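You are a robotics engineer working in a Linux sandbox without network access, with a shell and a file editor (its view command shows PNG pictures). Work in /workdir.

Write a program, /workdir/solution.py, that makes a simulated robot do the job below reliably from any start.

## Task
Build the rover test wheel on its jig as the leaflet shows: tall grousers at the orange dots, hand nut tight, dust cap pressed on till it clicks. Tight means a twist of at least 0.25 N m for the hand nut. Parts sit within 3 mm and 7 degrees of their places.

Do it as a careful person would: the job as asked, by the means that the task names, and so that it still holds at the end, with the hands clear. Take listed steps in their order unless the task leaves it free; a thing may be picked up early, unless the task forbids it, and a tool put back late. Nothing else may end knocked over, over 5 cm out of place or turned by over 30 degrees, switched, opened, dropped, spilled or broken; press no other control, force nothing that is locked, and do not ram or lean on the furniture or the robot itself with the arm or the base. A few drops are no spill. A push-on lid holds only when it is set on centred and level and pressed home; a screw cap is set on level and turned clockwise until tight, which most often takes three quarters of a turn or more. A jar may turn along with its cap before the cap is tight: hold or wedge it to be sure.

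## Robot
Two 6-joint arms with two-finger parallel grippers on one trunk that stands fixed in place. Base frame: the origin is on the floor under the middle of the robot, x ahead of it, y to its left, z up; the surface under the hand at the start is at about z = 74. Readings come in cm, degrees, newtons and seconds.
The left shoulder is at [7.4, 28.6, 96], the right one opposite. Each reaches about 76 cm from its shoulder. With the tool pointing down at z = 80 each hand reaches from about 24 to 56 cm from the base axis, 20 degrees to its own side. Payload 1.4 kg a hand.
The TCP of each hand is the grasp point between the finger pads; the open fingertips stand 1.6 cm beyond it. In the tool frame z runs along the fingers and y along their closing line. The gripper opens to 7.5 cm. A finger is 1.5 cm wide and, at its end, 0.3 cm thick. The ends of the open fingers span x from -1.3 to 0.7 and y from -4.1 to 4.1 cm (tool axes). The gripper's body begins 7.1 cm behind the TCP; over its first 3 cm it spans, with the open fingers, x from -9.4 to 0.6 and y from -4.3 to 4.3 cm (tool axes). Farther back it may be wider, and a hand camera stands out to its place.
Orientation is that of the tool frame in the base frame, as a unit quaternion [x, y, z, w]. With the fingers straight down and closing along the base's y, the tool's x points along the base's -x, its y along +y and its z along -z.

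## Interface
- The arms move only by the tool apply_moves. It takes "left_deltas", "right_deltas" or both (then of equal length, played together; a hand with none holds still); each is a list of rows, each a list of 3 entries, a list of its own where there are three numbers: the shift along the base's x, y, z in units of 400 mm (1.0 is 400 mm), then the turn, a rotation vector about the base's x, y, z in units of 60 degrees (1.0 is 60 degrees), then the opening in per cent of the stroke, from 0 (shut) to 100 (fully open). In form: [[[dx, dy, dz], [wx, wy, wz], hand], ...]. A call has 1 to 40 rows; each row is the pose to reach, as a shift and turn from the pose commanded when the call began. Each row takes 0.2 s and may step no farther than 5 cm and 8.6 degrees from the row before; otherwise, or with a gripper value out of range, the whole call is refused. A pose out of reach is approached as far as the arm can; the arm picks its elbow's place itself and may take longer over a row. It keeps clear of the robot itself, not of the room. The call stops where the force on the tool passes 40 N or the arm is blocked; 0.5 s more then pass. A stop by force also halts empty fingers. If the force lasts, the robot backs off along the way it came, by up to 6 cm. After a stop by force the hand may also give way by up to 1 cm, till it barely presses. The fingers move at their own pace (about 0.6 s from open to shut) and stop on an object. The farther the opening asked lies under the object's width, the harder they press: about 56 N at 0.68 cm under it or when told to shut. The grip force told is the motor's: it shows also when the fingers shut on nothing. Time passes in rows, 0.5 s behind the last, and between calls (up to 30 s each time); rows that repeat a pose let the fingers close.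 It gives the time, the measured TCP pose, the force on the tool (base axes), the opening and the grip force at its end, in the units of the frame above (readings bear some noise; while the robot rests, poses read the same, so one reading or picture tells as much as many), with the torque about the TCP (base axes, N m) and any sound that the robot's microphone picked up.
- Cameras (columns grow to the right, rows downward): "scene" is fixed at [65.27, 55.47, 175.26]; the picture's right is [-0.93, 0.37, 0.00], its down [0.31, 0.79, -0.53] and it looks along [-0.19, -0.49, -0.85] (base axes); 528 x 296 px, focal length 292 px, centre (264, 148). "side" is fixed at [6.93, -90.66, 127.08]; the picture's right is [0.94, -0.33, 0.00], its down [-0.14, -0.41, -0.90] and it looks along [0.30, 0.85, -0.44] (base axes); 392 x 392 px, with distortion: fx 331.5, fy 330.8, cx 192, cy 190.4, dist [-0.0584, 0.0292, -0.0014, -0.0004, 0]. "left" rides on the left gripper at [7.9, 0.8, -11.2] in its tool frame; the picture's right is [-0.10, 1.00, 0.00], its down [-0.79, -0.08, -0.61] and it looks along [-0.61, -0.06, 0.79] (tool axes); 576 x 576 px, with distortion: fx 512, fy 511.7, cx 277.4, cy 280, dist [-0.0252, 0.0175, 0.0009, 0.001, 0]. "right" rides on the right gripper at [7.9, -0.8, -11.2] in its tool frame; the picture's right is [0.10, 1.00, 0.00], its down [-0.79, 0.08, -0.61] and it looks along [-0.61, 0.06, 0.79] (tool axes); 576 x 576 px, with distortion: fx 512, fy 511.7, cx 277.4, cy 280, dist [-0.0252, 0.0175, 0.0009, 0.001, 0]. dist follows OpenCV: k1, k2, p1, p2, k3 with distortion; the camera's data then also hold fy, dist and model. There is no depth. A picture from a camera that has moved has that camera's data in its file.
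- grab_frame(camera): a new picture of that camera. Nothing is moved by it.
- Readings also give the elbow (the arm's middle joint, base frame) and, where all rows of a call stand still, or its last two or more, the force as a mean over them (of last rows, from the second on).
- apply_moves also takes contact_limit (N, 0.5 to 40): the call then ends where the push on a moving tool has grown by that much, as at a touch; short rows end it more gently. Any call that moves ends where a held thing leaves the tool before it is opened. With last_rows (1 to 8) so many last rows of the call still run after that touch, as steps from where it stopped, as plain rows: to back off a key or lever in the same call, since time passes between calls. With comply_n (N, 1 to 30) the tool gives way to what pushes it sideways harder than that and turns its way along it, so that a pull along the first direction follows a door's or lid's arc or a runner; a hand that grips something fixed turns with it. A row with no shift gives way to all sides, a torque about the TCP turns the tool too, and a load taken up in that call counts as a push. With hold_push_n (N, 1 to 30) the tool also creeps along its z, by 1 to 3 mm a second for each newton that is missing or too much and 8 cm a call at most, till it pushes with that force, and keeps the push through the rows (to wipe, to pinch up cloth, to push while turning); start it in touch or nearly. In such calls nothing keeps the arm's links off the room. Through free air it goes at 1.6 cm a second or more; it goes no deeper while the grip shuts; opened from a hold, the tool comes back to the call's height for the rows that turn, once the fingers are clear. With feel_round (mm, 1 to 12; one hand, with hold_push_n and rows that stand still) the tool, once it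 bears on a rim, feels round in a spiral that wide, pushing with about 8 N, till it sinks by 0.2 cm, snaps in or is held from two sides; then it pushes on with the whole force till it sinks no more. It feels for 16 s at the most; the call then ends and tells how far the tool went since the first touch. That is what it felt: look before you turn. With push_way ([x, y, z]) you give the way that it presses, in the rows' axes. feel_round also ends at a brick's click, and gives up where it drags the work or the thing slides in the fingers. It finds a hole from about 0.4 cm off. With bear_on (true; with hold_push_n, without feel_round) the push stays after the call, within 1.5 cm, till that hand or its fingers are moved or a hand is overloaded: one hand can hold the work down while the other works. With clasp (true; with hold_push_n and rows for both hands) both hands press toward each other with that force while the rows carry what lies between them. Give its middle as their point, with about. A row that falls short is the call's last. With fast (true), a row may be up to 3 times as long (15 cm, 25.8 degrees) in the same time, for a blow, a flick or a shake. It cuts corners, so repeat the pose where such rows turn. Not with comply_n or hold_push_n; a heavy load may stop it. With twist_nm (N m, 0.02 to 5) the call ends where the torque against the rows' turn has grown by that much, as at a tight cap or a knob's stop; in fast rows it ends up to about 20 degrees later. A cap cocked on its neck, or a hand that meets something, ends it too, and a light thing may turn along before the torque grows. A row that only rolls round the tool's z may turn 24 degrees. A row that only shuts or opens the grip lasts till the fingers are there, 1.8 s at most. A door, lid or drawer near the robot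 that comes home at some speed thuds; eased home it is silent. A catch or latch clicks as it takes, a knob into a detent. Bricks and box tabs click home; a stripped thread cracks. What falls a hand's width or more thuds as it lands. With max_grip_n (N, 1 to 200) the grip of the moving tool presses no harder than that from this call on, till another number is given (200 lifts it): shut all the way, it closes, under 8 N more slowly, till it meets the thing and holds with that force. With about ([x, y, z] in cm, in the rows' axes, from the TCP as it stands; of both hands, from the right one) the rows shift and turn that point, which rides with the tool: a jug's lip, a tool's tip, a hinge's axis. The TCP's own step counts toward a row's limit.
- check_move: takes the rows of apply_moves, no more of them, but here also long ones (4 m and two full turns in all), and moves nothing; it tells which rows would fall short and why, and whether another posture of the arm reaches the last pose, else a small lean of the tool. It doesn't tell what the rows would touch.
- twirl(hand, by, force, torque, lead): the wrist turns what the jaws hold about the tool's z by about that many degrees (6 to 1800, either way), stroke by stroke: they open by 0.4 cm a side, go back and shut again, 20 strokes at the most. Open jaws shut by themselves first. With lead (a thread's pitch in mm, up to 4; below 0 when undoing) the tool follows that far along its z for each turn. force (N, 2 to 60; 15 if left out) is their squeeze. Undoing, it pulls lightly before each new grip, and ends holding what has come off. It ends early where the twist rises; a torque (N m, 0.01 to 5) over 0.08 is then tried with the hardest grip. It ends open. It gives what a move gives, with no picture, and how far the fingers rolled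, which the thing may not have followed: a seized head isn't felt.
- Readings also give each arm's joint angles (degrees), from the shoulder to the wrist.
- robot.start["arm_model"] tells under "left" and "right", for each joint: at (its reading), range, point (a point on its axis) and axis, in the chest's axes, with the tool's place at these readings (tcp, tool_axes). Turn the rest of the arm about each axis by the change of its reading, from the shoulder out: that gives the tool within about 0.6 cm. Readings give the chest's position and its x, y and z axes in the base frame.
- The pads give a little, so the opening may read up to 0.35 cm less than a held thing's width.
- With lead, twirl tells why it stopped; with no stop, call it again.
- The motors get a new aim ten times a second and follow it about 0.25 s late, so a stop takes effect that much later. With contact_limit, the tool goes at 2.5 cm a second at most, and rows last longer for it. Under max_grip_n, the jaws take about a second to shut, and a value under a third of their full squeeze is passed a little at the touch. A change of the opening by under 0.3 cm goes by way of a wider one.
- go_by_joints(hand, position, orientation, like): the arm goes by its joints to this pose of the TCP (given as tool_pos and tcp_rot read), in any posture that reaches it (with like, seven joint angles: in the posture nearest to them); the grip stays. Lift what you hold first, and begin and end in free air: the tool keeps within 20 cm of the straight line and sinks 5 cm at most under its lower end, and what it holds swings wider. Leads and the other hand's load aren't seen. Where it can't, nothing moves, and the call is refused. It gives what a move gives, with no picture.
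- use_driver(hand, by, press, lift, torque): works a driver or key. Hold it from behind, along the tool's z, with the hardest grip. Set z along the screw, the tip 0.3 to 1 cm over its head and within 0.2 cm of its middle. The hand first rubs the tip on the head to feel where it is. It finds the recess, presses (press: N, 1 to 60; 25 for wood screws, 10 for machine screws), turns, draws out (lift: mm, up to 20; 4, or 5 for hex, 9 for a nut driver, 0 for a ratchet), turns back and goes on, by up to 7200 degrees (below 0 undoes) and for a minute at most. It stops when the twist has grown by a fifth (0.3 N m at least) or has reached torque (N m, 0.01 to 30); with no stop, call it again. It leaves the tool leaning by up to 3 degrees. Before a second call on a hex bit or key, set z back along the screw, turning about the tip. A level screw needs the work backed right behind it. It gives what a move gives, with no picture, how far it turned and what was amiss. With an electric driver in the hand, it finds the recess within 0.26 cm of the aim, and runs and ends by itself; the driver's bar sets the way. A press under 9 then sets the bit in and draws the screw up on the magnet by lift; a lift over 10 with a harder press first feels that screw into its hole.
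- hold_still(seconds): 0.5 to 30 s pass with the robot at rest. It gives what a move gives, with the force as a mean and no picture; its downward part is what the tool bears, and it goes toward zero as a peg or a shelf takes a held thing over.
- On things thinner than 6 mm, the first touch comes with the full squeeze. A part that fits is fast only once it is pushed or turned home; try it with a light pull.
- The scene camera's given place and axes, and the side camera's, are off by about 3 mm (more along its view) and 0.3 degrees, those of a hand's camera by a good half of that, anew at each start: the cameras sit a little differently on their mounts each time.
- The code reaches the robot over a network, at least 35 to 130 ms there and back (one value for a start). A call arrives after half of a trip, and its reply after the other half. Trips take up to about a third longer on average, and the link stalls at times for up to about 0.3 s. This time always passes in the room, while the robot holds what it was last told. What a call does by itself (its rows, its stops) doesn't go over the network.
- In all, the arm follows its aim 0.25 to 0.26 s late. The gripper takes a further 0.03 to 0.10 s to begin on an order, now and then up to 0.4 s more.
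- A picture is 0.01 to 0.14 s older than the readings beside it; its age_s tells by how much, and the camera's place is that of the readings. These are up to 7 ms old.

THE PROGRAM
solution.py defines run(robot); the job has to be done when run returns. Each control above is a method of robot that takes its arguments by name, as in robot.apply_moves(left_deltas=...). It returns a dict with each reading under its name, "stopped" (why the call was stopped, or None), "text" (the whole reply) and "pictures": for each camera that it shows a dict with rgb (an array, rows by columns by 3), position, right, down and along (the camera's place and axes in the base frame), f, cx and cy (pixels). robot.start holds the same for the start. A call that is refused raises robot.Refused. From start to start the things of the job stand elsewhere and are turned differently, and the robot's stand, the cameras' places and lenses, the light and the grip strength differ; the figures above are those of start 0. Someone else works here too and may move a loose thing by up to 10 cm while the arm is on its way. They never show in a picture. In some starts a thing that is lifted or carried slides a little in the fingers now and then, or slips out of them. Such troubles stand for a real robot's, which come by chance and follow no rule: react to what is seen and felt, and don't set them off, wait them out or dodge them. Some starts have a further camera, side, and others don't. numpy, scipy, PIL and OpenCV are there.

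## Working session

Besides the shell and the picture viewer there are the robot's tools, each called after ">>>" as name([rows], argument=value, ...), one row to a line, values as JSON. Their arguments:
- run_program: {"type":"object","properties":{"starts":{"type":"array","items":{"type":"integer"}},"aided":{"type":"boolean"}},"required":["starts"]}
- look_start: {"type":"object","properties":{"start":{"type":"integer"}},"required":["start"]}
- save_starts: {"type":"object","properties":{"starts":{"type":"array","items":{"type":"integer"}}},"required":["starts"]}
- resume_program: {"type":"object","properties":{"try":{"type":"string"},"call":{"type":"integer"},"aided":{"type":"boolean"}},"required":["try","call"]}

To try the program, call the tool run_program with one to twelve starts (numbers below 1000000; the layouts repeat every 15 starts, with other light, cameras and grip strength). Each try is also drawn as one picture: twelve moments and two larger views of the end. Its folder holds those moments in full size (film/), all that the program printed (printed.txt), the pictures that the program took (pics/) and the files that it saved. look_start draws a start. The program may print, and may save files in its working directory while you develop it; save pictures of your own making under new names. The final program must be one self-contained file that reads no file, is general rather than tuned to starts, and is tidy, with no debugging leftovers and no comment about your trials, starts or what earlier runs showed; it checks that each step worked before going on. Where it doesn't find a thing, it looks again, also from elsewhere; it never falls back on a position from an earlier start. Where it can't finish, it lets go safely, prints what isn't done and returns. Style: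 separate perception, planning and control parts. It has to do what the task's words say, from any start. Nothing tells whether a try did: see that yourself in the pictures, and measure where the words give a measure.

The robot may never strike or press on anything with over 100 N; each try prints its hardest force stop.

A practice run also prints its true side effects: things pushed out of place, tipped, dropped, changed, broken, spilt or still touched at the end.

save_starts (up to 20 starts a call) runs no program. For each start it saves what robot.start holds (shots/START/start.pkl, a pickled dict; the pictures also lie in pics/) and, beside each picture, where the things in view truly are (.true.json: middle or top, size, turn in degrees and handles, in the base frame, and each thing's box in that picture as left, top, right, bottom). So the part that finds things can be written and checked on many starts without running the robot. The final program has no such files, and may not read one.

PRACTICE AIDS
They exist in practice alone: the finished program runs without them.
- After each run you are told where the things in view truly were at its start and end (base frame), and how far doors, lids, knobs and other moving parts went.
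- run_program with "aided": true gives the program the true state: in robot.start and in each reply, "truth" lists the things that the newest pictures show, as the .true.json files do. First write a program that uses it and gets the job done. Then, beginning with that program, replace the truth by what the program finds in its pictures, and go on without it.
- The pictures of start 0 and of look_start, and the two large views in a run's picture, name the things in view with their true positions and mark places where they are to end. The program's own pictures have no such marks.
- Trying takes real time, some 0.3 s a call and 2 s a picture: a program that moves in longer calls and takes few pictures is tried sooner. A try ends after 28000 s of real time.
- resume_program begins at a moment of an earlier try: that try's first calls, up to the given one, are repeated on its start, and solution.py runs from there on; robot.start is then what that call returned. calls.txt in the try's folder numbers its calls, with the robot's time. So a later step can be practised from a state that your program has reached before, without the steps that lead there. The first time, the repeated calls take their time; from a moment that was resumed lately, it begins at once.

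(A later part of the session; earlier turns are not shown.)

```bash
cd /workdir; cat src/g_control.py; cat src/b_robot.py; cat devtail.py; cat sheet.py; cat looks.py
```

```text
# ======================================================================================
# Control
# ======================================================================================

class Stopped(Trouble):
    """The robot ended a move early."""


class Link:
    """The connection to the robot, with its latest readings and all that it has heard."""

    def __init__(self, robot):
        self.robot, self.readings, self.sounds = robot, dict(robot.start), []

    def call(self, name, **arguments):
        try:
            reply = getattr(self.robot, name)(**arguments)
        except self.robot.Refused as refusal:
            raise Trouble(f"the robot refused: {refusal}") from refusal
        self.readings.update(reply)
        self.sounds += re.findall(r"\w+", str(reply.get("heard") or ""))
        return reply

    @property
    def clicked(self):
        """Whether something has clicked home and not popped off again."""
        sounds = [sound for sound in self.sounds if sound in ("click", "snap", "pop")]
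        return bool(sounds) and sounds[-1] != "pop"

    def picture(self, camera):
        return self.call("grab_frame", camera=camera)["pictures"][camera]


class Arm:
    """Moves one arm to true poses, in spite of its reading errors, its friction and its softness.

    Each joint is a spring between its command and its place. The command leads the joint by the
    friction, on the side toward which it moves, and by the sag under the load. A move ends with a
    run-up in which every joint turns the same way as in the descent that may follow.
    """

    COMPLIANCE = np.array([0.72, 0.72, 0.72, 5.7, 5.7, 5.7])
    FRICTION = np.array([0.15, 0.38, 0.25, 0.25, 0.3, 0.17])
    RUN_UP, RUN_UP_HEIGHT = np.array([0.55, 0.3, 0.0, 0.0, 0.5, 0.5]), 0.6
    EASING = (0.0, 0.0, 0.2, 0.45, 0.68, 0.86, 0.96, 1.0)
    ROW_LENGTH, ROW_TURN, MOST_ROWS = 4.2, 7.5, 40

    def __init__(self, link, side, calibration):
        self.link, self.side, self.calibration = link, side, calibration
        self.chain = calibration.chains[side]
        self.command, self.aim, self.ways = self.joints, self.joints, np.zeros(6)
        self.asked_opening, self.held, self.bearing, self.pressing = STROKE, None, False, 0.0
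        picture = link.robot.start["pictures"][side]
        self.camera = inv(self.pose_as_read) @ View(picture).pose
        self.first_view = HandView(picture, side, self.joints, self.camera, STROKE, self.load)

    def reading(self, name):
        return self.link.readings[f"{self.side}_{name}"]

    @property
    def pose_as_read(self):
        return pose_from(Rotation.from_quat(self.reading("tcp_rot")).as_matrix(), self.reading("tool_pos"))

    @property
    def joints(self):
        return self.chain.inverse(self.pose_as_read)

    @property
    def opening(self):
        return float(self.reading("grip_width"))

    @property
    def load(self):
        """Where, in the tool frame, the hand bears a weight, and that weight less what it presses down with."""
        if not self.held:
            return PAD, -self.pressing
        return self.held.middle, 9.81 * self.held.shape.weight * self.bearing - self.pressing

    @property
    def tool(self):
        return self.tool_at(self.joints)

    def tool_at(self, joints):
        return self.calibration.tool(self.side, joints, self.load)

    def joints_for(self, tool):
        return self.calibration.joints(self.side, tool, self.load)

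    def reachable(self, tools):
        joints = self.joints_for(np.asarray(tools))
        if self.chain.slack(joints).min() < 0.5:
            raise Trouble(f"a pose is out of the {self.side} arm's reach")
        return joints

    def look(self):
        """A picture from the hand's camera, placed as well as is known."""
        view = HandView(self.link.picture(self.side), self.side, self.joints, self.camera, self.opening, self.load)
        self.calibration.move_on(self.side, view.joints)
        self.calibration.place(view)
        return view

    # ----- rows

    def efforts(self, path, lengths, turn_limit):
        """How many rows each step of a path of joints takes."""
        poses = self.chain.forward(path)
        steps = inv(poses[:-1]) @ poses[1:]
        turns = Rotation.from_matrix(steps[:, :3, :3]).magnitude() / RAD
        return np.maximum(norm(steps[:, :3, 3], axis=1) / lengths, turns / turn_limit)

    def timed(self, path, lengths):
        """Rows along a path of joints, no longer than the lengths given for its points."""
        lengths = np.broadcast_to(np.minimum(lengths, self.ROW_LENGTH), len(path))[1:]
        efforts = np.maximum(self.efforts(path, lengths, np.minimum(self.ROW_TURN, 3 * lengths)),
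                             np.abs(np.diff(path, axis=0)).max(1) / 10)
        total = np.append(0, np.cumsum(efforts + 1e-9))
        marks = np.linspace(0, total[-1], 1 + math.ceil(total[-1]))[1:]
        return list(np.transpose([np.interp(marks, total, column) for column in path.T]))

    def straight(self, start, end, step):
        """Rows along a straight line of the tool, the last step shorter."""
        way = max(distance(start, end), norm(offset(inv(start) @ end)[3:]) / 6)
        count = max(1, math.ceil(way / step))
        shares = [(k + 1) / count for k in range(count - 1)] + ([1 - 0.3 / count] if way > 0.8 else []) + [1.0]
        return list(self.reachable([blend(start, end, share) for share in shares]))

    def lead(self, joints):
        point, weight = self.load
        return self.ways * self.FRICTION + self.COMPLIANCE * self.chain.torques(joints, point, (0, 0, weight))

    def send(self, commands, opening=None, **options):
        """Sends joint commands as rows. Gives why the robot stopped, or None."""
        path = np.vstack([self.command, commands])
        counts = np.ceil(self.efforts(path, 4.8, 8.3) + 1e-9).astype(int)
        commands = np.vstack([np.linspace(a, b, count + 1)[1:] for a, b, count in zip(path, path[1:], counts)])
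        self.asked_opening = self.asked_opening if opening is None else float(np.clip(opening, 0, STROKE))
        for first in range(0, len(commands), self.MOST_ROWS):
            some = commands[first:first + self.MOST_ROWS]
            start, poses = self.chain.forward(self.command), self.chain.forward(some)
            turns = Rotation.from_matrix(poses[:, :3, :3] @ start[:3, :3].T).as_rotvec(degrees=True)
            rows = [[((pose - start)[:3, 3] / 40).tolist(), (spin / 60).tolist(), 100 * self.asked_opening / STROKE]
                    for pose, spin in zip(poses, turns)]
            reply = self.link.call("apply_moves", **{f"{self.side}_deltas": rows}, **options)
            self.command = some[-1]
            stopped = reply["stopped"] or ("out of reach" if "out of reach" in reply["text"] else None)
            if stopped:
                self.command, self.aim, self.pressing = self.joints, self.joints, 0.0
                self.held = None if "left the tool" in stopped else self.held
                return stopped
        return None

    def follow(self, rows, opening=None, trust=1.0, **options):
        """Takes the joints through the rows. In free air, what is missed at the end is trusted to last."""
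        commands = []
        for row in rows:
            self.ways = np.where(np.abs(row - self.aim) > 0.03, np.sign(row - self.aim), self.ways)
            self.aim = row
            commands.append(row + self.lead(row))
        stopped = self.send(commands, opening, **options)
        if stopped:
            raise Stopped(f"the {self.side} arm was stopped: {stopped}")
        self.command = self.command + trust * (self.joints - self.aim)

    # ----- moves

    def go(self, goal, path=None, lengths=2.0, opening=None, onward=(), trust=1.0):
        """Goes along the path, if one is given, to the goal joints, and on through the onward ones."""
        down = self.chain.inverse(shift(z=-0.2) @ self.chain.forward(goal)) - goal
        start = goal - down * self.RUN_UP_HEIGHT / 0.2 - np.where(down < -0.002, -1, 1) * self.RUN_UP
        path = np.linspace(self.joints, goal, 5) if path is None else path
        rows = self.timed(path + (start - goal) * np.linspace(0, 1, len(path))[:, None] ** 3, lengths)
        rows += [start + share * (goal - start) for share in self.EASING[2 * bool(len(onward)):]]
        self.follow(rows + list(onward), opening, trust)

    def slide(self, tool, step, trust=0.0, **options):
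        """Moves the aim straight to a tool pose, whatever the tool meets."""
        self.follow(self.straight(self.tool_at(self.aim), tool, step), trust=trust, **options)

    def lift(self, height, opening=None):
        """Goes straight up, as far as the arm reaches."""
        tool = self.tool
        joints = self.joints_for(np.array([shift(z=z) @ tool for z in np.linspace(0, height, 8)]))
        joints = joints[np.cumprod(self.chain.slack(joints) > 1) > 0]
        if len(joints) > 1:
            self.follow(self.timed(joints, np.linspace(0.6, 3.0, len(joints))), opening, trust=0.5)

    def set_opening(self, opening, **options):
        self.send([self.command], opening, **options)

    def press(self, force):
        """Presses straight down with a force, or stops pressing. Tells whether it got that far."""
        commands = []
        for self.pressing in np.linspace(self.pressing, force, 2 + int(abs(force - self.pressing) / 2))[1:]:
            commands.append(self.aim + self.lead(self.aim))
        return not self.send(commands)

    def twist(self, point):
        """The torque (N m) with which the hand turns clockwise about an upright line through the point."""
        lever = (self.tool[:3, 3] - point) / 100
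        return self.reading("ft_torque")[Z] + np.cross(lever, self.reading("ft_force"))[Z]

    def set_bearing(self, bearing):
        """Takes the held part's weight over, or hands it over, with the tool where it is."""
        self.bearing = bearing
        self.follow([self.joints] * 2, trust=0.0)


# ======================================================================================
# Models: the robot
# ======================================================================================

SIDES = {"left": 1, "right": -1}
STROKE = 7.5
DOWN = turn(Y, 180)


class Kinematics:
    """An arm's chain. Its joints: swing, shoulder, elbow, wrist pitch, wrist yaw and roll."""

    AXES = (Z, Y, Y, Y, Z, X)
    LINKS = (shift(), shift(x=2.0), shift(z=26.4), shift(24.5, 0, 6.0), shift(x=7.4), shift())
    TOOL = shift(16.6, 0, -4.4) @ turn(Y, 90)
    LOW = np.array([-148, -88, -88, -88, -88, -118.0])
    HIGH = np.array([148, 118, 85, 88, 88, 118.0])
    STRETCHED = -90 + math.degrees(math.atan2(6.0, 24.5))

    def __init__(self, side, readings):
        chest = Rotation.from_matrix(np.transpose(readings["chest axes"])).as_matrix()
        self.base = pose_from(chest, readings["chest position"]) @ shift(6, 30 * SIDES[side], 0)

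    def frames(self, joints):
        """The frames of the six joints and of the tool."""
        pose, frames = self.base, []
        for k, (link, axis) in enumerate(zip(self.LINKS, self.AXES)):
            pose = pose @ link @ turn(axis, joints[..., k])
            frames.append(pose)
        return frames + [pose @ self.TOOL]

    def forward(self, joints):
        return self.frames(joints)[-1]

    def inverse(self, tool):
        """The joints for tool poses, with the elbow up; NaN where the arm is too short."""
        wrist = inv(self.base) @ tool @ inv(self.TOOL)
        swing = np.arctan2(wrist[..., 1, 3], wrist[..., 0, 3]) / RAD
        wrist = turn(Z, -swing) @ wrist
        pitch = np.arctan2(-wrist[..., 2, 0], wrist[..., 0, 0]) / RAD
        yaw = np.arcsin(np.clip(wrist[..., 1, 0], -1, 1)) / RAD
        roll = np.arctan2(-wrist[..., 1, 2], wrist[..., 1, 1]) / RAD
        ahead = wrist[..., 0, 3] - self.LINKS[1][0, 3] - self.LINKS[4][0, 3] * np.cos(pitch * RAD)
        above = wrist[..., 2, 3] + self.LINKS[4][0, 3] * np.sin(pitch * RAD)
        upper, fore = norm(self.LINKS[2][:3, 3]), norm(self.LINKS[3][:3, 3])
        cos = (ahead ** 2 + above ** 2 - upper ** 2 - fore ** 2) / (2 * upper * fore)
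        bend = np.arccos(np.where(np.abs(cos) <= 1, cos, np.nan))
        shoulder = (np.arctan2(ahead, above) - np.arctan2(fore * np.sin(bend), upper + fore * cos)) / RAD
        elbow = bend / RAD + self.STRETCHED
        return np.stack([swing, shoulder, elbow, wrap(pitch - shoulder - elbow), yaw, roll], -1)

    def slack(self, joints):
        """How far the joints are from their limits and from a stretched arm."""
        low = np.maximum(self.LOW, [-180, -180, self.STRETCHED + 12, -180, -180, -180])
        return np.nan_to_num(np.minimum(joints - low, self.HIGH - joints).min(-1), nan=-90.0)

    def jacobian(self, joints):
        """The tool's nudge, in its own frame, for a degree of each joint."""
        *frames, tool = self.frames(joints)
        return np.transpose([adjoint(inv(tool) @ f)[:, 3 + axis] for f, axis in zip(frames, self.AXES)])

    def torques(self, joints, point, force):
        """The torque (N m) on each joint of a force (N) that acts at a point of the tool frame."""
        *frames, tool = self.frames(joints)
        return moments(frames, tool @ shift(*point), force)

    def gravity(self, joints, load):
        """The torque on each joint of the arm's weight and of a load, given as its place and weight."""
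        *frames, tool = self.frames(joints)
        weights = ((frames[2], 14.7, 1), (frames[3], 6.9, 2), (frames[4], 4.4, 3),
                   (tool @ shift(-4.0, 0, -11), 9.8, 5), (tool @ shift(*load[0]), load[1], 5))
        return sum(moments(frames, place, (0, 0, -weight)) * (np.arange(6) <= last) for place, weight, last in weights)


def moments(frames, place, force):
    return np.stack([(np.cross((place - frame)[..., :3, 3], force) * frame[..., :3, axis]).sum(-1)
                     for frame, axis in zip(frames, Kinematics.AXES)], -1) / 100


# A finger, level by level from its tip: tool z, tool x of its slanted edge, thickness.
FINGER = ((1.6, -0.55, 0.25), (0.0, -1.9, 0.45), (-1.3, -3.0, 0.65), (-3.6, -5.1, 1.55),
          (-5.3, -9.2, 2.2), (-7.0, -9.4, 2.2))
FINGER_FRONT = 0.65
PAD = np.array([-0.15, 0.0, 0.85])


def finger_solids(sign):
    """The finger on one side, with its pad in the plane y = 0."""
    rings = [[(x, sign * y, z) for x in (back, FINGER_FRONT) for y in (0, thickness)]
             for z, back, thickness in FINGER]
    return [Convex(a + b) for a, b in zip(rings, rings[1:])]


def balls(a, b, radius):
    """A row of spheres (x, y, z, radius) from a to b."""
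    count = 1 + math.ceil(norm(np.subtract(b, a)) / max(1.3 * radius, 0.5))
    return np.c_[np.linspace(a, b, count), np.full(count, radius)]


def finger_balls():
    levels = np.array(FINGER)[::-1]
    rows = []
    for z in (1.45, 0.9, 0.3, -0.4, -1.3, -2.3, -3.4, -4.7, -6.1):
        back, thickness = (np.interp(z, levels[:, 0], levels[:, k]) for k in (1, 2))
        radius = thickness / 2
        rows.append(balls((back + radius, radius, z), (FINGER_FRONT - radius, radius, z), radius))
    return np.vstack(rows)


FINGER_SOLIDS = {sign: finger_solids(sign) for sign in (1, -1)}
FINGER_BALLS = finger_balls()
BODY_BALLS = np.vstack([balls((x, -3, -8.4), (x, 3, -8.4), 1.5) for x in (-8, -5.6, -3.2, -0.8)]
                       + [balls((-4.4, 0, -11), (-4.4, 0, -19), 3.1), balls((0, 0, -12.4), (7, 0, -12), 1.0),
                          balls((8.7, -0.8, -11.8), (8.7, 0.8, -11.8), 1.8)])
LINK_BALLS = {1: balls((0, 0, 0), (0, 0, 26.4), 4.2), 2: balls((0, 0, 6), (24.5, 0, 6), 3.6),
              3: np.vstack([balls((7.4, 0, 4), (7.4, 0, 7.5), 3.3), balls((0, 0, 0), (2, 0, 4), 3.4)])}


HAND_BALLS = np.vstack([FINGER_BALLS, FINGER_BALLS * (1, -1, 1, 1), BODY_BALLS])
HAND_SLIDES = np.repeat([0.5, -0.5, 0.0], [len(FINGER_BALLS), len(FINGER_BALLS), len(BODY_BALLS)])


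# ---------------------------------------------------------------- development only
import pickle, time, traceback
np.set_printoptions(precision=2, suppress=True, linewidth=170)
LOG = []
def note(*a):
    s = ' '.join(f'{x:.2f}' if isinstance(x, float) else str(x) for x in a)
    s = f'[{len(LOG)} t{LOG[-1][2].get("time", 0) if LOG else 0:.0f} cpu{time.process_time():.0f}] ' + s
    if globals().get('ECHO'): print(s)
    else: open('notes.txt', 'a').write(s + '\n')
class Logged:
    def __init__(s, robot):
        s.robot, s.start, s.Refused, s.t = robot, robot.start, robot.Refused, 0
    def __getattr__(s, name):
        def call(**kw):
            r = getattr(s.robot, name)(**kw); s.t = r.get('time', s.t)
            slim = dict(r, time=s.t, pictures={c: {k: v for k, v in p.items() if k != 'rgb'} for c, p in r.get('pictures', {}).items()})
            LOG.append((name, kw, slim))
            if r.get('stopped') or 'out of reach' in r['text']: note('STOP', r.get('stopped'), [l for l in r['text'].split('\n') if 'out of reach' in l][:1])
            snd = [l for l in r['text'].split('\n') if any(w in l for w in ('sound', 'heard', 'click', 'thud', 'crack'))]
            if snd: note('SOUND', snd)
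            return r
        return call
def truly(job, arm, goal):
    T = job.link.readings.get('truth')
    if not T: return
    sh = arm.held.shape; mine = transform(arm.tool @ arm.held.pose, [sh.middle])[0]; want = transform(goal, [sh.middle])[0]
    t = [t for t in T if sh.name in t['name']]
    if not t: return
    t = min(t, key=lambda t: norm(mine - t['centre'])); j = job.bench.jig.pose[:3, 3]
    hub = np.array([min((45.5, 50.5, 55.5), key=lambda x: abs(x - j[0])), min((-6.8, -1.8, 3.2, 8.2), key=lambda y: abs(y - j[1])), 75])
    rel = (t['centre'] - hub) - (mine - j)
    if sh in GROUSERS:
        d = [t for t in T if t['name'] == 'wheel drum']
        if not d: return
        a = d[0]['yaw'] + 18; a += 36 * round(wrap(math.degrees(math.atan2(*(want - j)[1::-1])) - a) / 36)
        rel = (t['centre'] - transform(shift(*d[0]['centre'][:2], 75) @ turn(Z, a), [(7.975 + sh.middle[0], 0, want[2] - 75)])[0]) - (mine - want)
    note('  TRUE-mine', goal[:3, :3].T @ rel, 'z', t['centre'][2], 'tilt', t['tilt'], 'cam', unit(goal[:3, :3].T @ (mine - (arm.tool @ arm.camera)[:3, 3])))
SNAPS = {}
def snapshot(job):
    th = lambda t: t and (t.shape.name, t.pose.copy(), t.seat)
    c, b = job.calibration, job.bench
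    SNAPS[len(LOG)] = dict(cal=(c.state.copy(), c.covariance.copy(), dict(c.seen_at)), mounted=[th(t) for t in b.mounted], loose=[th(t) for t in b.loose],
        empty={s.name: [STEPS[s].index(x) for x in v] for s, v in job.empty.items()},
        arms=[(a.command, a.aim, a.ways, a.camera, a.asked_opening, th(a.held), a.bearing) for a in job.arms])
def resumed(robot, run, call):
    start, _ = pickle.load(open(f'/workdir/runs/{run}/log.pkl', 'rb')); snap = pickle.load(open(f'/workdir/runs/{run}/snaps.pkl', 'rb'))[call]
    now, robot.start = robot.start, start
    job = Job(robot); job.link.readings.update(now)
    S = {s.name: s for s in STEPS}; T = lambda t: t and Thing(S[t[0]], t[1].copy(), t[2])
    c, b = job.calibration, job.bench
    c.state, c.covariance, c.seen_at = snap['cal']
    b.mounted, b.loose = [T(t) for t in snap['mounted']], [T(t) for t in snap['loose']]
    job.eyes.reseat(); job.empty = {S[n]: [STEPS[S[n]][k] for k in v] for n, v in snap['empty'].items()}
    for a, v in zip(job.arms, snap['arms']):
        a.command, a.aim, a.ways, a.camera, a.asked_opening, held, a.bearing = v; a.held = T(held)
    return job
def hooked(pick):
    def call(job, move):
        snapshot(job); note('snap', len(LOG)); r = pick(job, move); snapshot(job); return r
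    return call
Job.pick = hooked(Job.pick)
def run(robot):
    logged = Logged(robot)
    try: main(logged)
    except Exception: print(traceback.format_exc()[-900:]); note(traceback.format_exc())
    finally:
        if not globals().get('ECHO'): pickle.dump((logged.start, LOG), open('log.pkl', 'wb')); pickle.dump(SNAPS, open('snaps.pkl', 'wb'))
import sys,dev,cv2,numpy as np
run=sys.argv[1]; ks=list(map(int,sys.argv[2:]))
st,L=dev.looks(run)
ims=[]
for l in L:
    if l['k'] in ks:
        im=np.ascontiguousarray(l['picture']['rgb'][:,:,::-1]); cv2.putText(im,str(l['k']),(5,25),0,.8,(0,255,255),2); ims.append(cv2.resize(im,(480,480),interpolation=cv2.INTER_AREA))
while len(ims)%3: ims.append(ims[0]*0)
cv2.imwrite('/tmp/sheet.png',np.vstack([np.hstack(ims[i:i+3]) for i in range(0,len(ims),3)]))
import dev,sys,warnings,pickle,copy
warnings.simplefilter('ignore')
# looks.py RUN : replays the run with its own solution.py and saves the state at each picture as plain data
RUN=sys.argv[1]
ECHO=True; exec(compile(open(f'runs/{RUN}/solution.py').read(),'sol','exec')); note=lambda *a:None
rep=dev.Replay(RUN); OUT=[]; JOB=[]
init=Job.__init__
def ini(s,robot): JOB.append(s); init(s,robot)
Job.__init__=ini
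pic=Link.picture; LAST={}
def picture(s,c): LAST['p']=pic(s,c); return LAST['p']
Link.picture=picture
look=Arm.look
def lk(s):
    v=look(s); b=JOB[0].bench
    th=lambda t:(t.shape.name,t.pose.copy(),t.seat)
    OUT.append(dict(k=rep.k,picture=LAST['p'],side=s.side,joints=v.joints,camera=v.camera,opening=v.opening,load=v.load,tool=v.tool,
        held=s.held and th(s.held),mounted=[th(t) for t in b.mounted],loose=[th(t) for t in b.loose],jig=b.jig.pose.copy(),
        cal=(s.calibration.state.copy(),s.calibration.covariance.copy(),dict(s.calibration.seen_at)),truth=s.link.readings.get('truth')))
    return v
Arm.look=lk
try: main(rep)
except (dev.Done,Trouble): pass
pickle.dump((rep.start,OUT),open(f'runs/{RUN}/looks.pkl','wb')); print(RUN,len(OUT))
```

```bash
cd /workdir; python sheet.py 020_start17 278 280 282 2>&1 | tail; cp /tmp/sheet.png /tmp/sheet17.png; python sheet.py 020_start26 318 320 322 2>&1 | tail -3
```

```text
(no output)
```

View /tmp/sheet17.png

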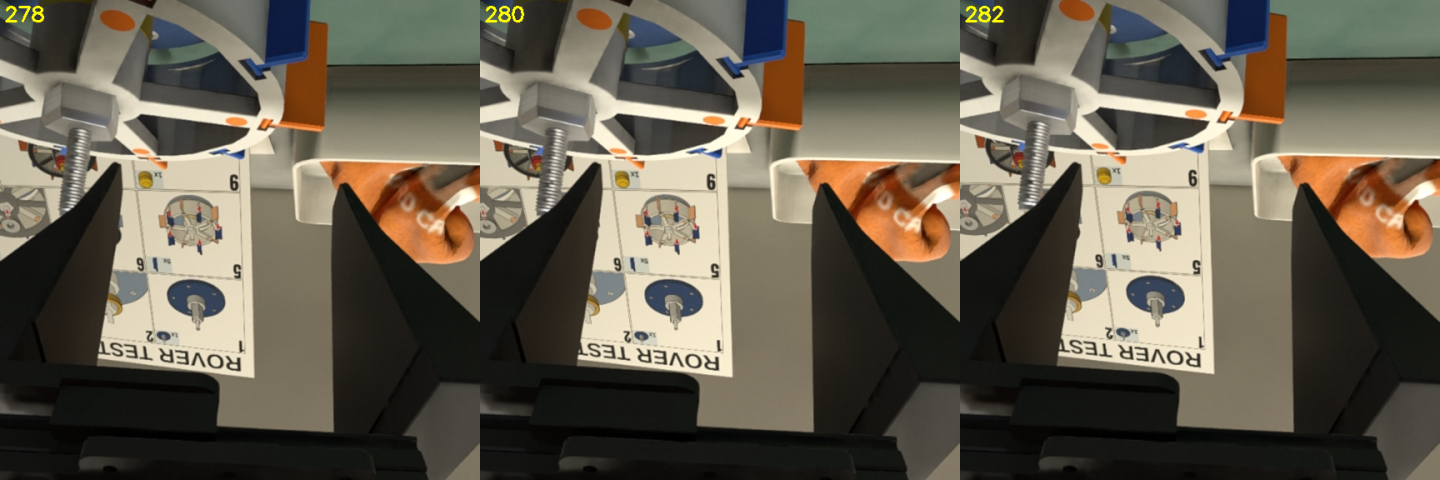

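View /tmp/sheet.png

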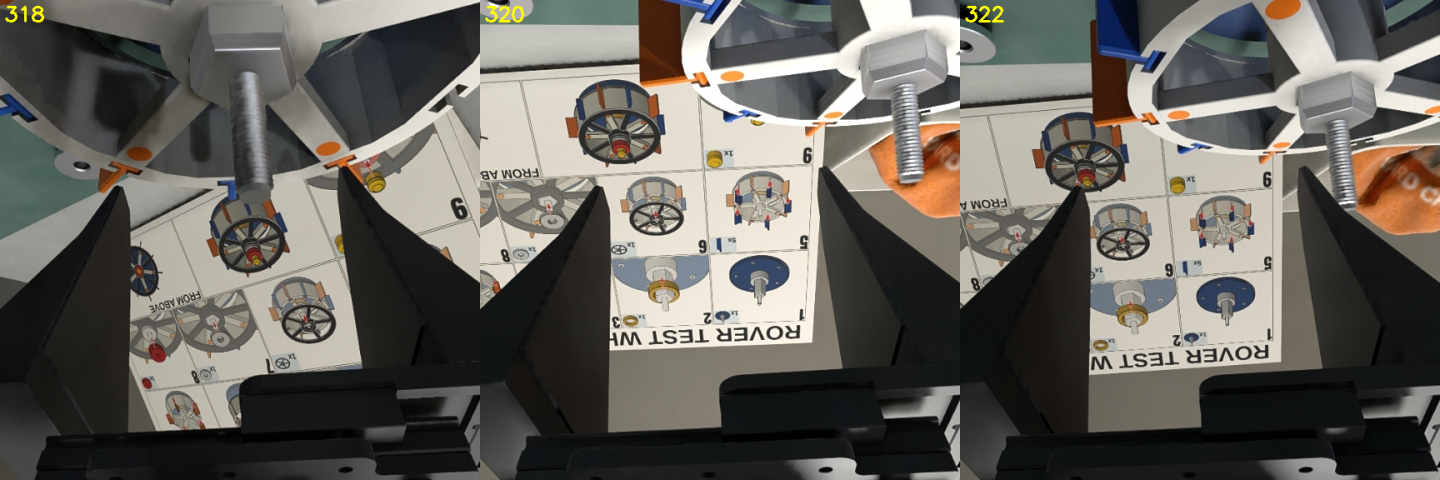

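```bash
cd /workdir; cat src/d_vision.py
```

```text
# ======================================================================================
# Perception: pictures and model fitting
# ======================================================================================

# Colour contrasts that do not change with shading, as weights of red, green and blue.
CONTRASTS = {"warm": (1, -0.5, -0.5), "orange": (1, -0.5, -0.5), "red": (1, -0.5, -0.5),
             "yellow": (0.5, 0.5, -1), "blue": (-1, 0, 1), "green": (-0.5, 1, -0.5)}
# Lowest hue, highest hue and lowest saturation of the parts' colours.
HUES = {"red": (-15, 12, 0.35), "orange": (12, 38, 0.4), "yellow": (39, 72, 0.33), "blue": (203, 240, 0.42)}


class View:
    """A picture, with the pose of its camera and the things that are known to block the sight."""

    def __init__(self, picture):
        self.image = cv2.GaussianBlur(np.asarray(picture["rgb"], np.float32), (0, 0), 0.6)
        axes = Rotation.from_matrix(np.c_[picture["right"], picture["down"], picture["along"]])
        self.pose = pose_from(axes.as_matrix(), picture["position"])
        self.focal = np.array([picture["f"], picture.get("fy", picture["f"])])
        self.centre = np.array([picture["cx"], picture["cy"]])
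        self.lens = np.array(picture.get("dist", np.zeros(5)), float)
        self.size = np.array(self.image.shape[1::-1])
        self.hand, self.last_row = [], self.size[1]
        self.features = {"any": self.image / math.sqrt(3)}

    def project(self, points):
        local = transform(inv(self.pose), points)
        x, y = np.moveaxis(np.clip(local[..., :2] / np.maximum(local[..., 2:], 0.5), -3, 3), -1, 0)
        k1, k2, p1, p2, k3 = self.lens
        r = np.minimum(x * x + y * y, 1.0)
        gain = 1 + r * (k1 + r * (k2 + r * k3))
        return np.stack([x * gain + 2 * p1 * x * y + p2 * (r + 2 * x * x),
                         y * gain + 2 * p2 * x * y + p1 * (r + 2 * y * y)], -1) * self.focal + self.centre

    def point_at(self, pixel, z):
        """Where the ray through a pixel meets the level z."""
        flat = cv2.undistortPoints(((pixel - self.centre) / self.focal).reshape(1, 1, 2), np.eye(3), self.lens)
        ray = self.pose[:3, :3] @ np.append(flat, 1)
        return self.pose[:3, 3] + ray * (z - self.pose[2, 3]) / min(ray[2], -0.01)

    def contains(self, pixels, border=0.0):
        return ((pixels >= border) & (pixels <= np.array([self.size[0], self.last_row]) - 1 - border)).all(-1)

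    def feature(self, name):
        if name not in self.features:
            if name in ("bright", "dark"):
                self.features[name] = self.image.mean(2) * (1 if name == "bright" else -1)
            else:
                self.features[name] = 300 * (self.image @ np.float32(CONTRASTS[name])) / (self.image.sum(2) + 30)
        return self.features[name]

    def coloured(self, colour, strictness=1.0):
        if "hsv" not in self.features:
            self.features["hsv"] = cv2.cvtColor(self.image, cv2.COLOR_RGB2HSV)
        hue, saturation, value = np.moveaxis(self.features["hsv"], -1, 0)
        low, high, least = HUES[colour]
        return ((hue - low) % 360 < high - low) & (saturation > least * strictness) & (value * saturation > 14 * strictness)

    def outlines(self, thing):
        return [cv2.convexHull(self.project(transform(thing.pose, solid.corners)).astype(np.float32))[:, 0]
                for solid in thing.shape.solids]

    def covered(self, things, margin=0):
        """The pixels that the things cover."""
        mask = np.zeros(self.image.shape[:2], np.uint8)
        for thing in things:
            paint(mask, self.outlines(thing))
        return cv2.dilate(mask, np.ones((2 * margin + 1,) * 2, np.uint8)) > 0

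    def blocked(self, things=()):
        mask = self.covered([*self.hand, *things], 4)
        mask[self.last_row:] = True
        return mask

    def sample(self, image, pixels):
        pixels = pixels.astype(np.float32)
        return cv2.remap(np.asarray(image, np.float32), pixels[..., 0], pixels[..., 1], cv2.INTER_LINEAR)

    def find_edges(self, feature, pixels, normals, radius):
        """How far along its normal from each pixel the likeliest edge lies; NaN if there is none."""
        steps = np.arange(-radius - 1, radius + 1.01, 0.5)
        profile = self.sample(self.feature(feature), pixels[:, None] + steps[:, None] * normals[:, None])
        slope = profile[:, :-2] - profile[:, 2:]
        slope = norm(slope, axis=2) if slope.ndim == 3 else slope
        before, here, after, steps = slope[:, :-2], slope[:, 1:-1], slope[:, 2:], steps[2:-2]
        peak = (here >= before) & (here > after) & (here > 2.5)
        score = peak * np.sqrt(np.abs(here)) * np.exp(-(steps / radius) ** 2)
        best = np.arange(len(pixels)), score.argmax(1)
        curve = np.minimum(before[best] - 2 * here[best] + after[best], -1e-6)
        return np.where(score[best] > 0, steps[best[1]] + (before[best] - after[best]) / (4 * curve), np.nan)


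def paint(mask, outlines, origin=0.0):
    for outline in outlines:
        cv2.fillConvexPoly(mask, np.round((outline - origin) * 16).astype(np.int32), 1, cv2.LINE_8, 4)
    return mask


def silhouette(view, thing, spacing=3.0):
    """Points along the outline of a thing as the view sees it, in the thing's frame."""
    pixels = [view.project(transform(thing.pose, s.corners)).astype(np.float32) for s in thing.shape.solids]
    hulls = [cv2.convexHull(p, clockwise=True, returnPoints=False)[:, 0] for p in pixels]
    points = []
    for k, (solid, hull) in enumerate(zip(thing.shape.solids, hulls)):
        ends = np.append(hull, hull[0])
        along = np.append(0, np.cumsum(norm(np.diff(pixels[k][ends], axis=0), axis=1)))
        marks = np.linspace(0, along[-1], int(np.clip(along[-1] / spacing, 12, 160)), endpoint=False) + 0.3
        side = np.minimum(np.searchsorted(along, marks), len(hull)) - 1
        share = ((marks - along[side]) / np.maximum(np.diff(along)[side], 1e-6))[:, None]
        a, b = ends[side], ends[side + 1]
        outside = np.ones(len(marks), bool)
        for other, other_hull in zip(pixels[:k] + pixels[k + 1:], hulls[:k] + hulls[k + 1:]):
            outside &= [cv2.pointPolygonTest(other[other_hull], tuple(map(float, p)), True) < -0.5
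                        for p in pixels[k][a] * (1 - share) + pixels[k][b] * share]
        start, step = solid.corners[a], solid.corners[b] - solid.corners[a]
        points.append(np.c_[start + share * step, unit(step)][outside])
    return np.vstack(points)


def in_sight(eye, thing, points, blockers, margin):
    """Which of the points, given in the thing's frame, no blocker hides from the eye."""
    points = transform(thing.pose, points)
    free = np.ones(len(points), bool)
    for blocker in blockers:
        ways, to_middle = unit(points - eye), blocker.middle - eye
        near = norm(np.cross(ways, to_middle), axis=1) < blocker.shape.radius + margin
        if near.any():
            back = inv(blocker.pose)
            free[near] &= ~blocker.shape.hides(transform(back, points[near]), transform(back, [eye])[0], margin)
    return free


def match_edges(view, thing, blockers, radius):
    """Model points that should show, the pixels where their edges were found, and the normals."""
    edges = [(feature, edge[in_sight(view.pose[:3, 3], thing, edge[:, :3], [thing], -0.03)])
             for feature, edge in thing.shape.edges]
    if thing.shape.outline:
        edges.append((thing.shape.outline, silhouette(view, thing)))
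    features = np.concatenate([np.full(len(edge), feature) for feature, edge in edges])
    edge = np.vstack([edge for _, edge in edges])
    pixels = view.project(transform(thing.pose, edge[:, :3]))
    ways = unit(view.project(transform(thing.pose, edge[:, :3] + 0.02 * edge[:, 3:])) - pixels)
    normals = np.c_[-ways[:, 1], ways[:, 0]]
    shows = view.contains(pixels, radius + 2)
    shows[shows] = in_sight(view.pose[:3, 3], thing, edge[shows, :3], blockers, 0.06 + 0.02 * radius)
    steps = np.full(len(edge), np.nan)
    for feature in np.unique(features[shows]):
        some = shows & (features == feature)
        steps[some] = view.find_edges(feature, pixels[some], normals[some], radius)
    found = pixels + steps[:, None] * normals
    tinted = np.isin(features, list(CONTRASTS)) & ~np.isnan(steps)
    if radius <= 3 and tinted.any():
        # A colour's contrast is blurred and mostly ends a little inside the part; the plain picture puts it right.
        finer = view.find_edges("any", found[tinted] + 0.5 * normals[tinted], normals[tinted], 2.5)
        found[tinted] += np.nan_to_num(finer + 0.75)[:, None] * normals[tinted]
    signed = np.isin(features, ["bright", "dark"])
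    return edge[shows, :3], found[shows], normals[shows], signed[shows], shows.sum() / max(len(shows), 1)


class Fit:
    """The pose at which a shape's edges lie best on those of a picture.

    `spread` is the covariance of the first guess and `information` what the picture adds, both
    for nudges in the part's frame. `seen` is the share of its edges that should show, and
    `support` the share of those that was found.
    """

    PIXEL_NOISE, EDGE_BIAS = 0.8, 0.35

    def __init__(self, view, shape, guess, spread, others=(), radii=(8, 5, 3, 2, 2), start=None):
        self.shape, self.pose, self.guess = shape, guess if start is None else start, guess
        self.support = self.seen = self.count = self.error = 0.0
        self.information, self.bias = np.zeros((6, 6)), 0.0
        self.prior = np.diag(np.full(7, self.EDGE_BIAS ** -2))
        self.prior[:6, :6] = inv(spread)
        for radius in radii:
            thing = Thing(shape, self.pose)
            points, found, normals, signed, self.seen = match_edges(view, thing, [*view.hand, *others], radius)
            good = ~np.isnan(found[:, 0])
            if good.sum() < 12:
                self.support = self.count = 0.0
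                return
            for _ in range(3):
                errors = self.improve(view, points[good], found[good], normals[good], signed[good], radius)
            self.count = float((np.abs(errors) < 1.0).sum())
            self.support, self.error = self.count / len(points), float(np.median(np.abs(errors)))

    def improve(self, view, points, found, normals, signed, radius):
        errors = ((view.project(transform(self.pose, points)) - found) * normals).sum(1) + self.bias * signed
        relative = inv(view.pose) @ self.pose
        local = transform(relative, points)
        pull = normals * view.focal / local[:, 2:]
        pull = np.c_[pull, -(pull * local[:, :2]).sum(1) / local[:, 2]] @ relative[:3, :3]
        rows = np.c_[pull, np.cross(points, pull) * RAD, signed]
        scale = max(0.5, radius / 4)
        weights = 1 / (1 + (errors / scale) ** 2) / max(self.PIXEL_NOISE, scale) ** 2
        normal = rows.T @ (rows * weights[:, None])
        away = np.append(offset(inv(self.guess) @ self.pose), self.bias)
        step = -np.linalg.solve(normal + self.prior, rows.T @ (errors * weights) + self.prior @ away)
        self.pose, self.bias = self.pose @ nudge(step[:6]), self.bias + step[6]
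        self.information = normal[:6, :6] - np.outer(normal[6, :6], normal[6, :6]) / (normal + self.prior)[6, 6]
        return errors


def persist(view, fit, spread, others, good):
    """The best of this fit and of new ones begun round about it, till one has good support."""
    random = np.random.default_rng(0)
    for _ in range(30):
        if fit.support >= good or fit.seen < 0.1:
            break
        start = fit.pose @ nudge(random.normal(0, (0.7, 0.7, 0.7, 1.5, 1.5, 2.0)))
        other = Fit(view, fit.shape, fit.guess, spread, others, (14, 10, 7, 5, 3, 2, 2), start)
        fit = max(fit, other, key=lambda option: option.count * option.support)
    return fit


def spread_of(sigmas, frame=np.eye(4)):
    """The covariance of independent nudges along the axes of a frame, given in the part's frame."""
    carry = adjoint(frame)
    return carry @ np.diag(np.square(sigmas)) @ carry.T


def level_spread(shape, pose, across, up, tilt, yaw):
    """The same for nudges along the base's axes, about the middle of the part."""
    return spread_of((across, across, up, tilt, tilt, yaw), pose_from(pose[:3, :3].T, shape.middle))


# ======================================================================================
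# Perception: finding parts
# ======================================================================================

class Chart:
    """A grid of points over a rectangle of the bench."""

    def __init__(self, xs, ys, step=0.25):
        self.step, self.origin = step, np.array([xs[0], ys[0]])
        self.points = np.stack(np.meshgrid(np.arange(*xs, step), np.arange(*ys, step)), -1)

    def pixels(self, view, z):
        return view.project(np.dstack([self.points, np.full(self.points.shape[:2], z)]))

    def cell(self, position):
        return tuple(np.round((np.asarray(position)[..., :2] - self.origin) / self.step).astype(int).T[::-1])


def plan_view(shape, yaw, step):
    """A part seen from straight above, and the band around it."""
    half = int((shape.high[X] + 1.2) / step)
    outlines = [cv2.convexHull(np.float32(transform(turn(Z, yaw), solid.corners)[:, :2] / step))[:, 0]
                for solid in shape.solids]
    inside = paint(np.zeros((2 * half + 1,) * 2, np.uint8), outlines, -half)
    if shape is WASHER:
        cv2.circle(inside, (half, half), round(0.5 / step), 0, -1)
    band = cv2.dilate(inside, cv2.getStructuringElement(cv2.MORPH_ELLIPSE, (2 * round(0.9 / step) + 1,) * 2))
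    return np.float32(inside), np.float32(band - inside)


def guess_flat(view, shape, chart, floor, others=(), count=3):
    """Likely poses of a part that is known by its top face, with their scores, best first."""
    feature, top = {JIG: (view.feature("blue"), DISC_TOP), DRUM: (view.feature("bright"), DRUM_HEIGHT),
                    COVER: (-view.image[..., 1], 0.4), WASHER: (view.image[..., 0], 0.6)}[shape]
    pixels = chart.pixels(view, floor + top)
    valid = np.float32(view.sample(~view.blocked(others), pixels) > 0.99)
    values = view.sample(feature, pixels) * valid

    def total(image, template):
        return cv2.filter2D(image, -1, template, borderType=cv2.BORDER_CONSTANT)

    yaws = np.arange(0, shape.period, 6) if shape in (DRUM, COVER) else [0.0]
    scores = []
    for yaw in yaws:
        inside, band = plan_view(shape, yaw, chart.step)
        counts = [np.maximum(total(valid, template), 1) for template in (inside, band)]
        means = [total(values, template) / n for template, n in zip((inside, band), counts)]
        scatter = sum(total(values ** 2, t) / n - m ** 2 for t, n, m in zip((inside, band), counts, means))
        share = np.minimum(counts[0] / inside.sum(), counts[1] / band.sum())
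        contrast = means[0] - means[1]
        scores.append(contrast / np.sqrt(np.abs(contrast ** 2 + 2 * scatter) + 100) * np.sqrt(share) * (share > 0.3))
    best, which = np.max(scores, 0), np.argmax(scores, 0)
    guesses = []
    for _ in range(count):
        cell = np.unravel_index(best.argmax(), best.shape)
        guesses.append((float(best[cell]), shift(*chart.points[cell], floor) @ turn(Z, yaws[which[cell]])))
        best[norm(chart.points - chart.points[cell], axis=2) < 2.0] = -1
    return [guess for guess in guesses if guess[0] > 0.25]


def colour_field(view, colour, hiding, others=()):
    """1 where the colour shows, -1 where it does not, and 0 where it is faint or hidden.

    The colour counts for nothing on the `hiding` things, and its lack for nothing on the others.
    """
    lacking = ~view.coloured(colour, 0.55) & ~view.blocked(others)
    return (np.float32(view.coloured(colour)) - lacking) * ~view.blocked(hiding)


def agreement(view, field, thing):
    """The shares of a thing's outline that show its colour and that show another."""
    outlines = view.outlines(thing)
    area = cv2.contourArea(cv2.convexHull(np.vstack(outlines)))
    mask = paint(np.zeros(field.shape, np.uint8), outlines)
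    whole = view.contains(np.vstack(outlines)).all()
    if thing.shape.bore is not None:
        bore = np.float32(view.project(transform(thing.pose, thing.shape.bore)))
        mask -= mask & paint(np.zeros_like(mask), [bore])
        area -= cv2.contourArea(bore)
    values = field[mask > 0]
    area = max(len(values) if whole else area, 1)
    return (values > 0).sum() / area, (values < 0).sum() / area


def guess_coloured(view, shapes, field, blob, floors, count):
    """Poses of the shapes, at rest on any of the floors, whose outlines cover a blob best."""
    rows, columns = np.nonzero(blob)
    pixel = np.array([columns.mean(), rows.mean()])
    depth = norm(view.point_at(pixel, floors[0] + 2) - view.pose[:3, 3])
    scale, half = min(1.0, 10 * depth / view.focal[0]), 64
    warp = np.c_[np.eye(2) * scale, half - scale * pixel]
    patch = cv2.warpAffine(np.where(blob, field, np.minimum(field, 0)), warp, (2 * half,) * 2)
    guesses = []
    for shape in shapes:
        for floor, stance, yaw in itertools.product(floors, shape.stances, np.arange(0, max(shape.period, 1), 15)):
            pose = shift(z=floor) @ turn(Z, yaw) @ stance
            middle = Thing(shape, pose).middle
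            thing = Thing(shape, shift(*(view.point_at(pixel, middle[Z]) - middle)) @ pose)
            outlines = [(outline - pixel) * scale + half for outline in view.outlines(thing)]
            corner = np.floor(np.vstack(outlines).min(0))
            size = np.ceil(np.vstack(outlines).max(0) - corner).astype(int) + 1
            if size.max() < 2 * half:
                template = np.float32(paint(np.zeros(size[::-1], np.uint8), outlines, corner))
                if shape is SPACER:
                    template *= 0.8
                _, score, _, place = cv2.minMaxLoc(cv2.matchTemplate(patch, template, cv2.TM_CCORR))
                moved = view.point_at(pixel + (place - corner) / scale, middle[Z])
                guesses.append((score, Thing(shape, shift(*(moved - middle)) @ pose)))
    return [thing for _, thing in sorted(guesses, key=lambda guess: -guess[0])[:count]]
```

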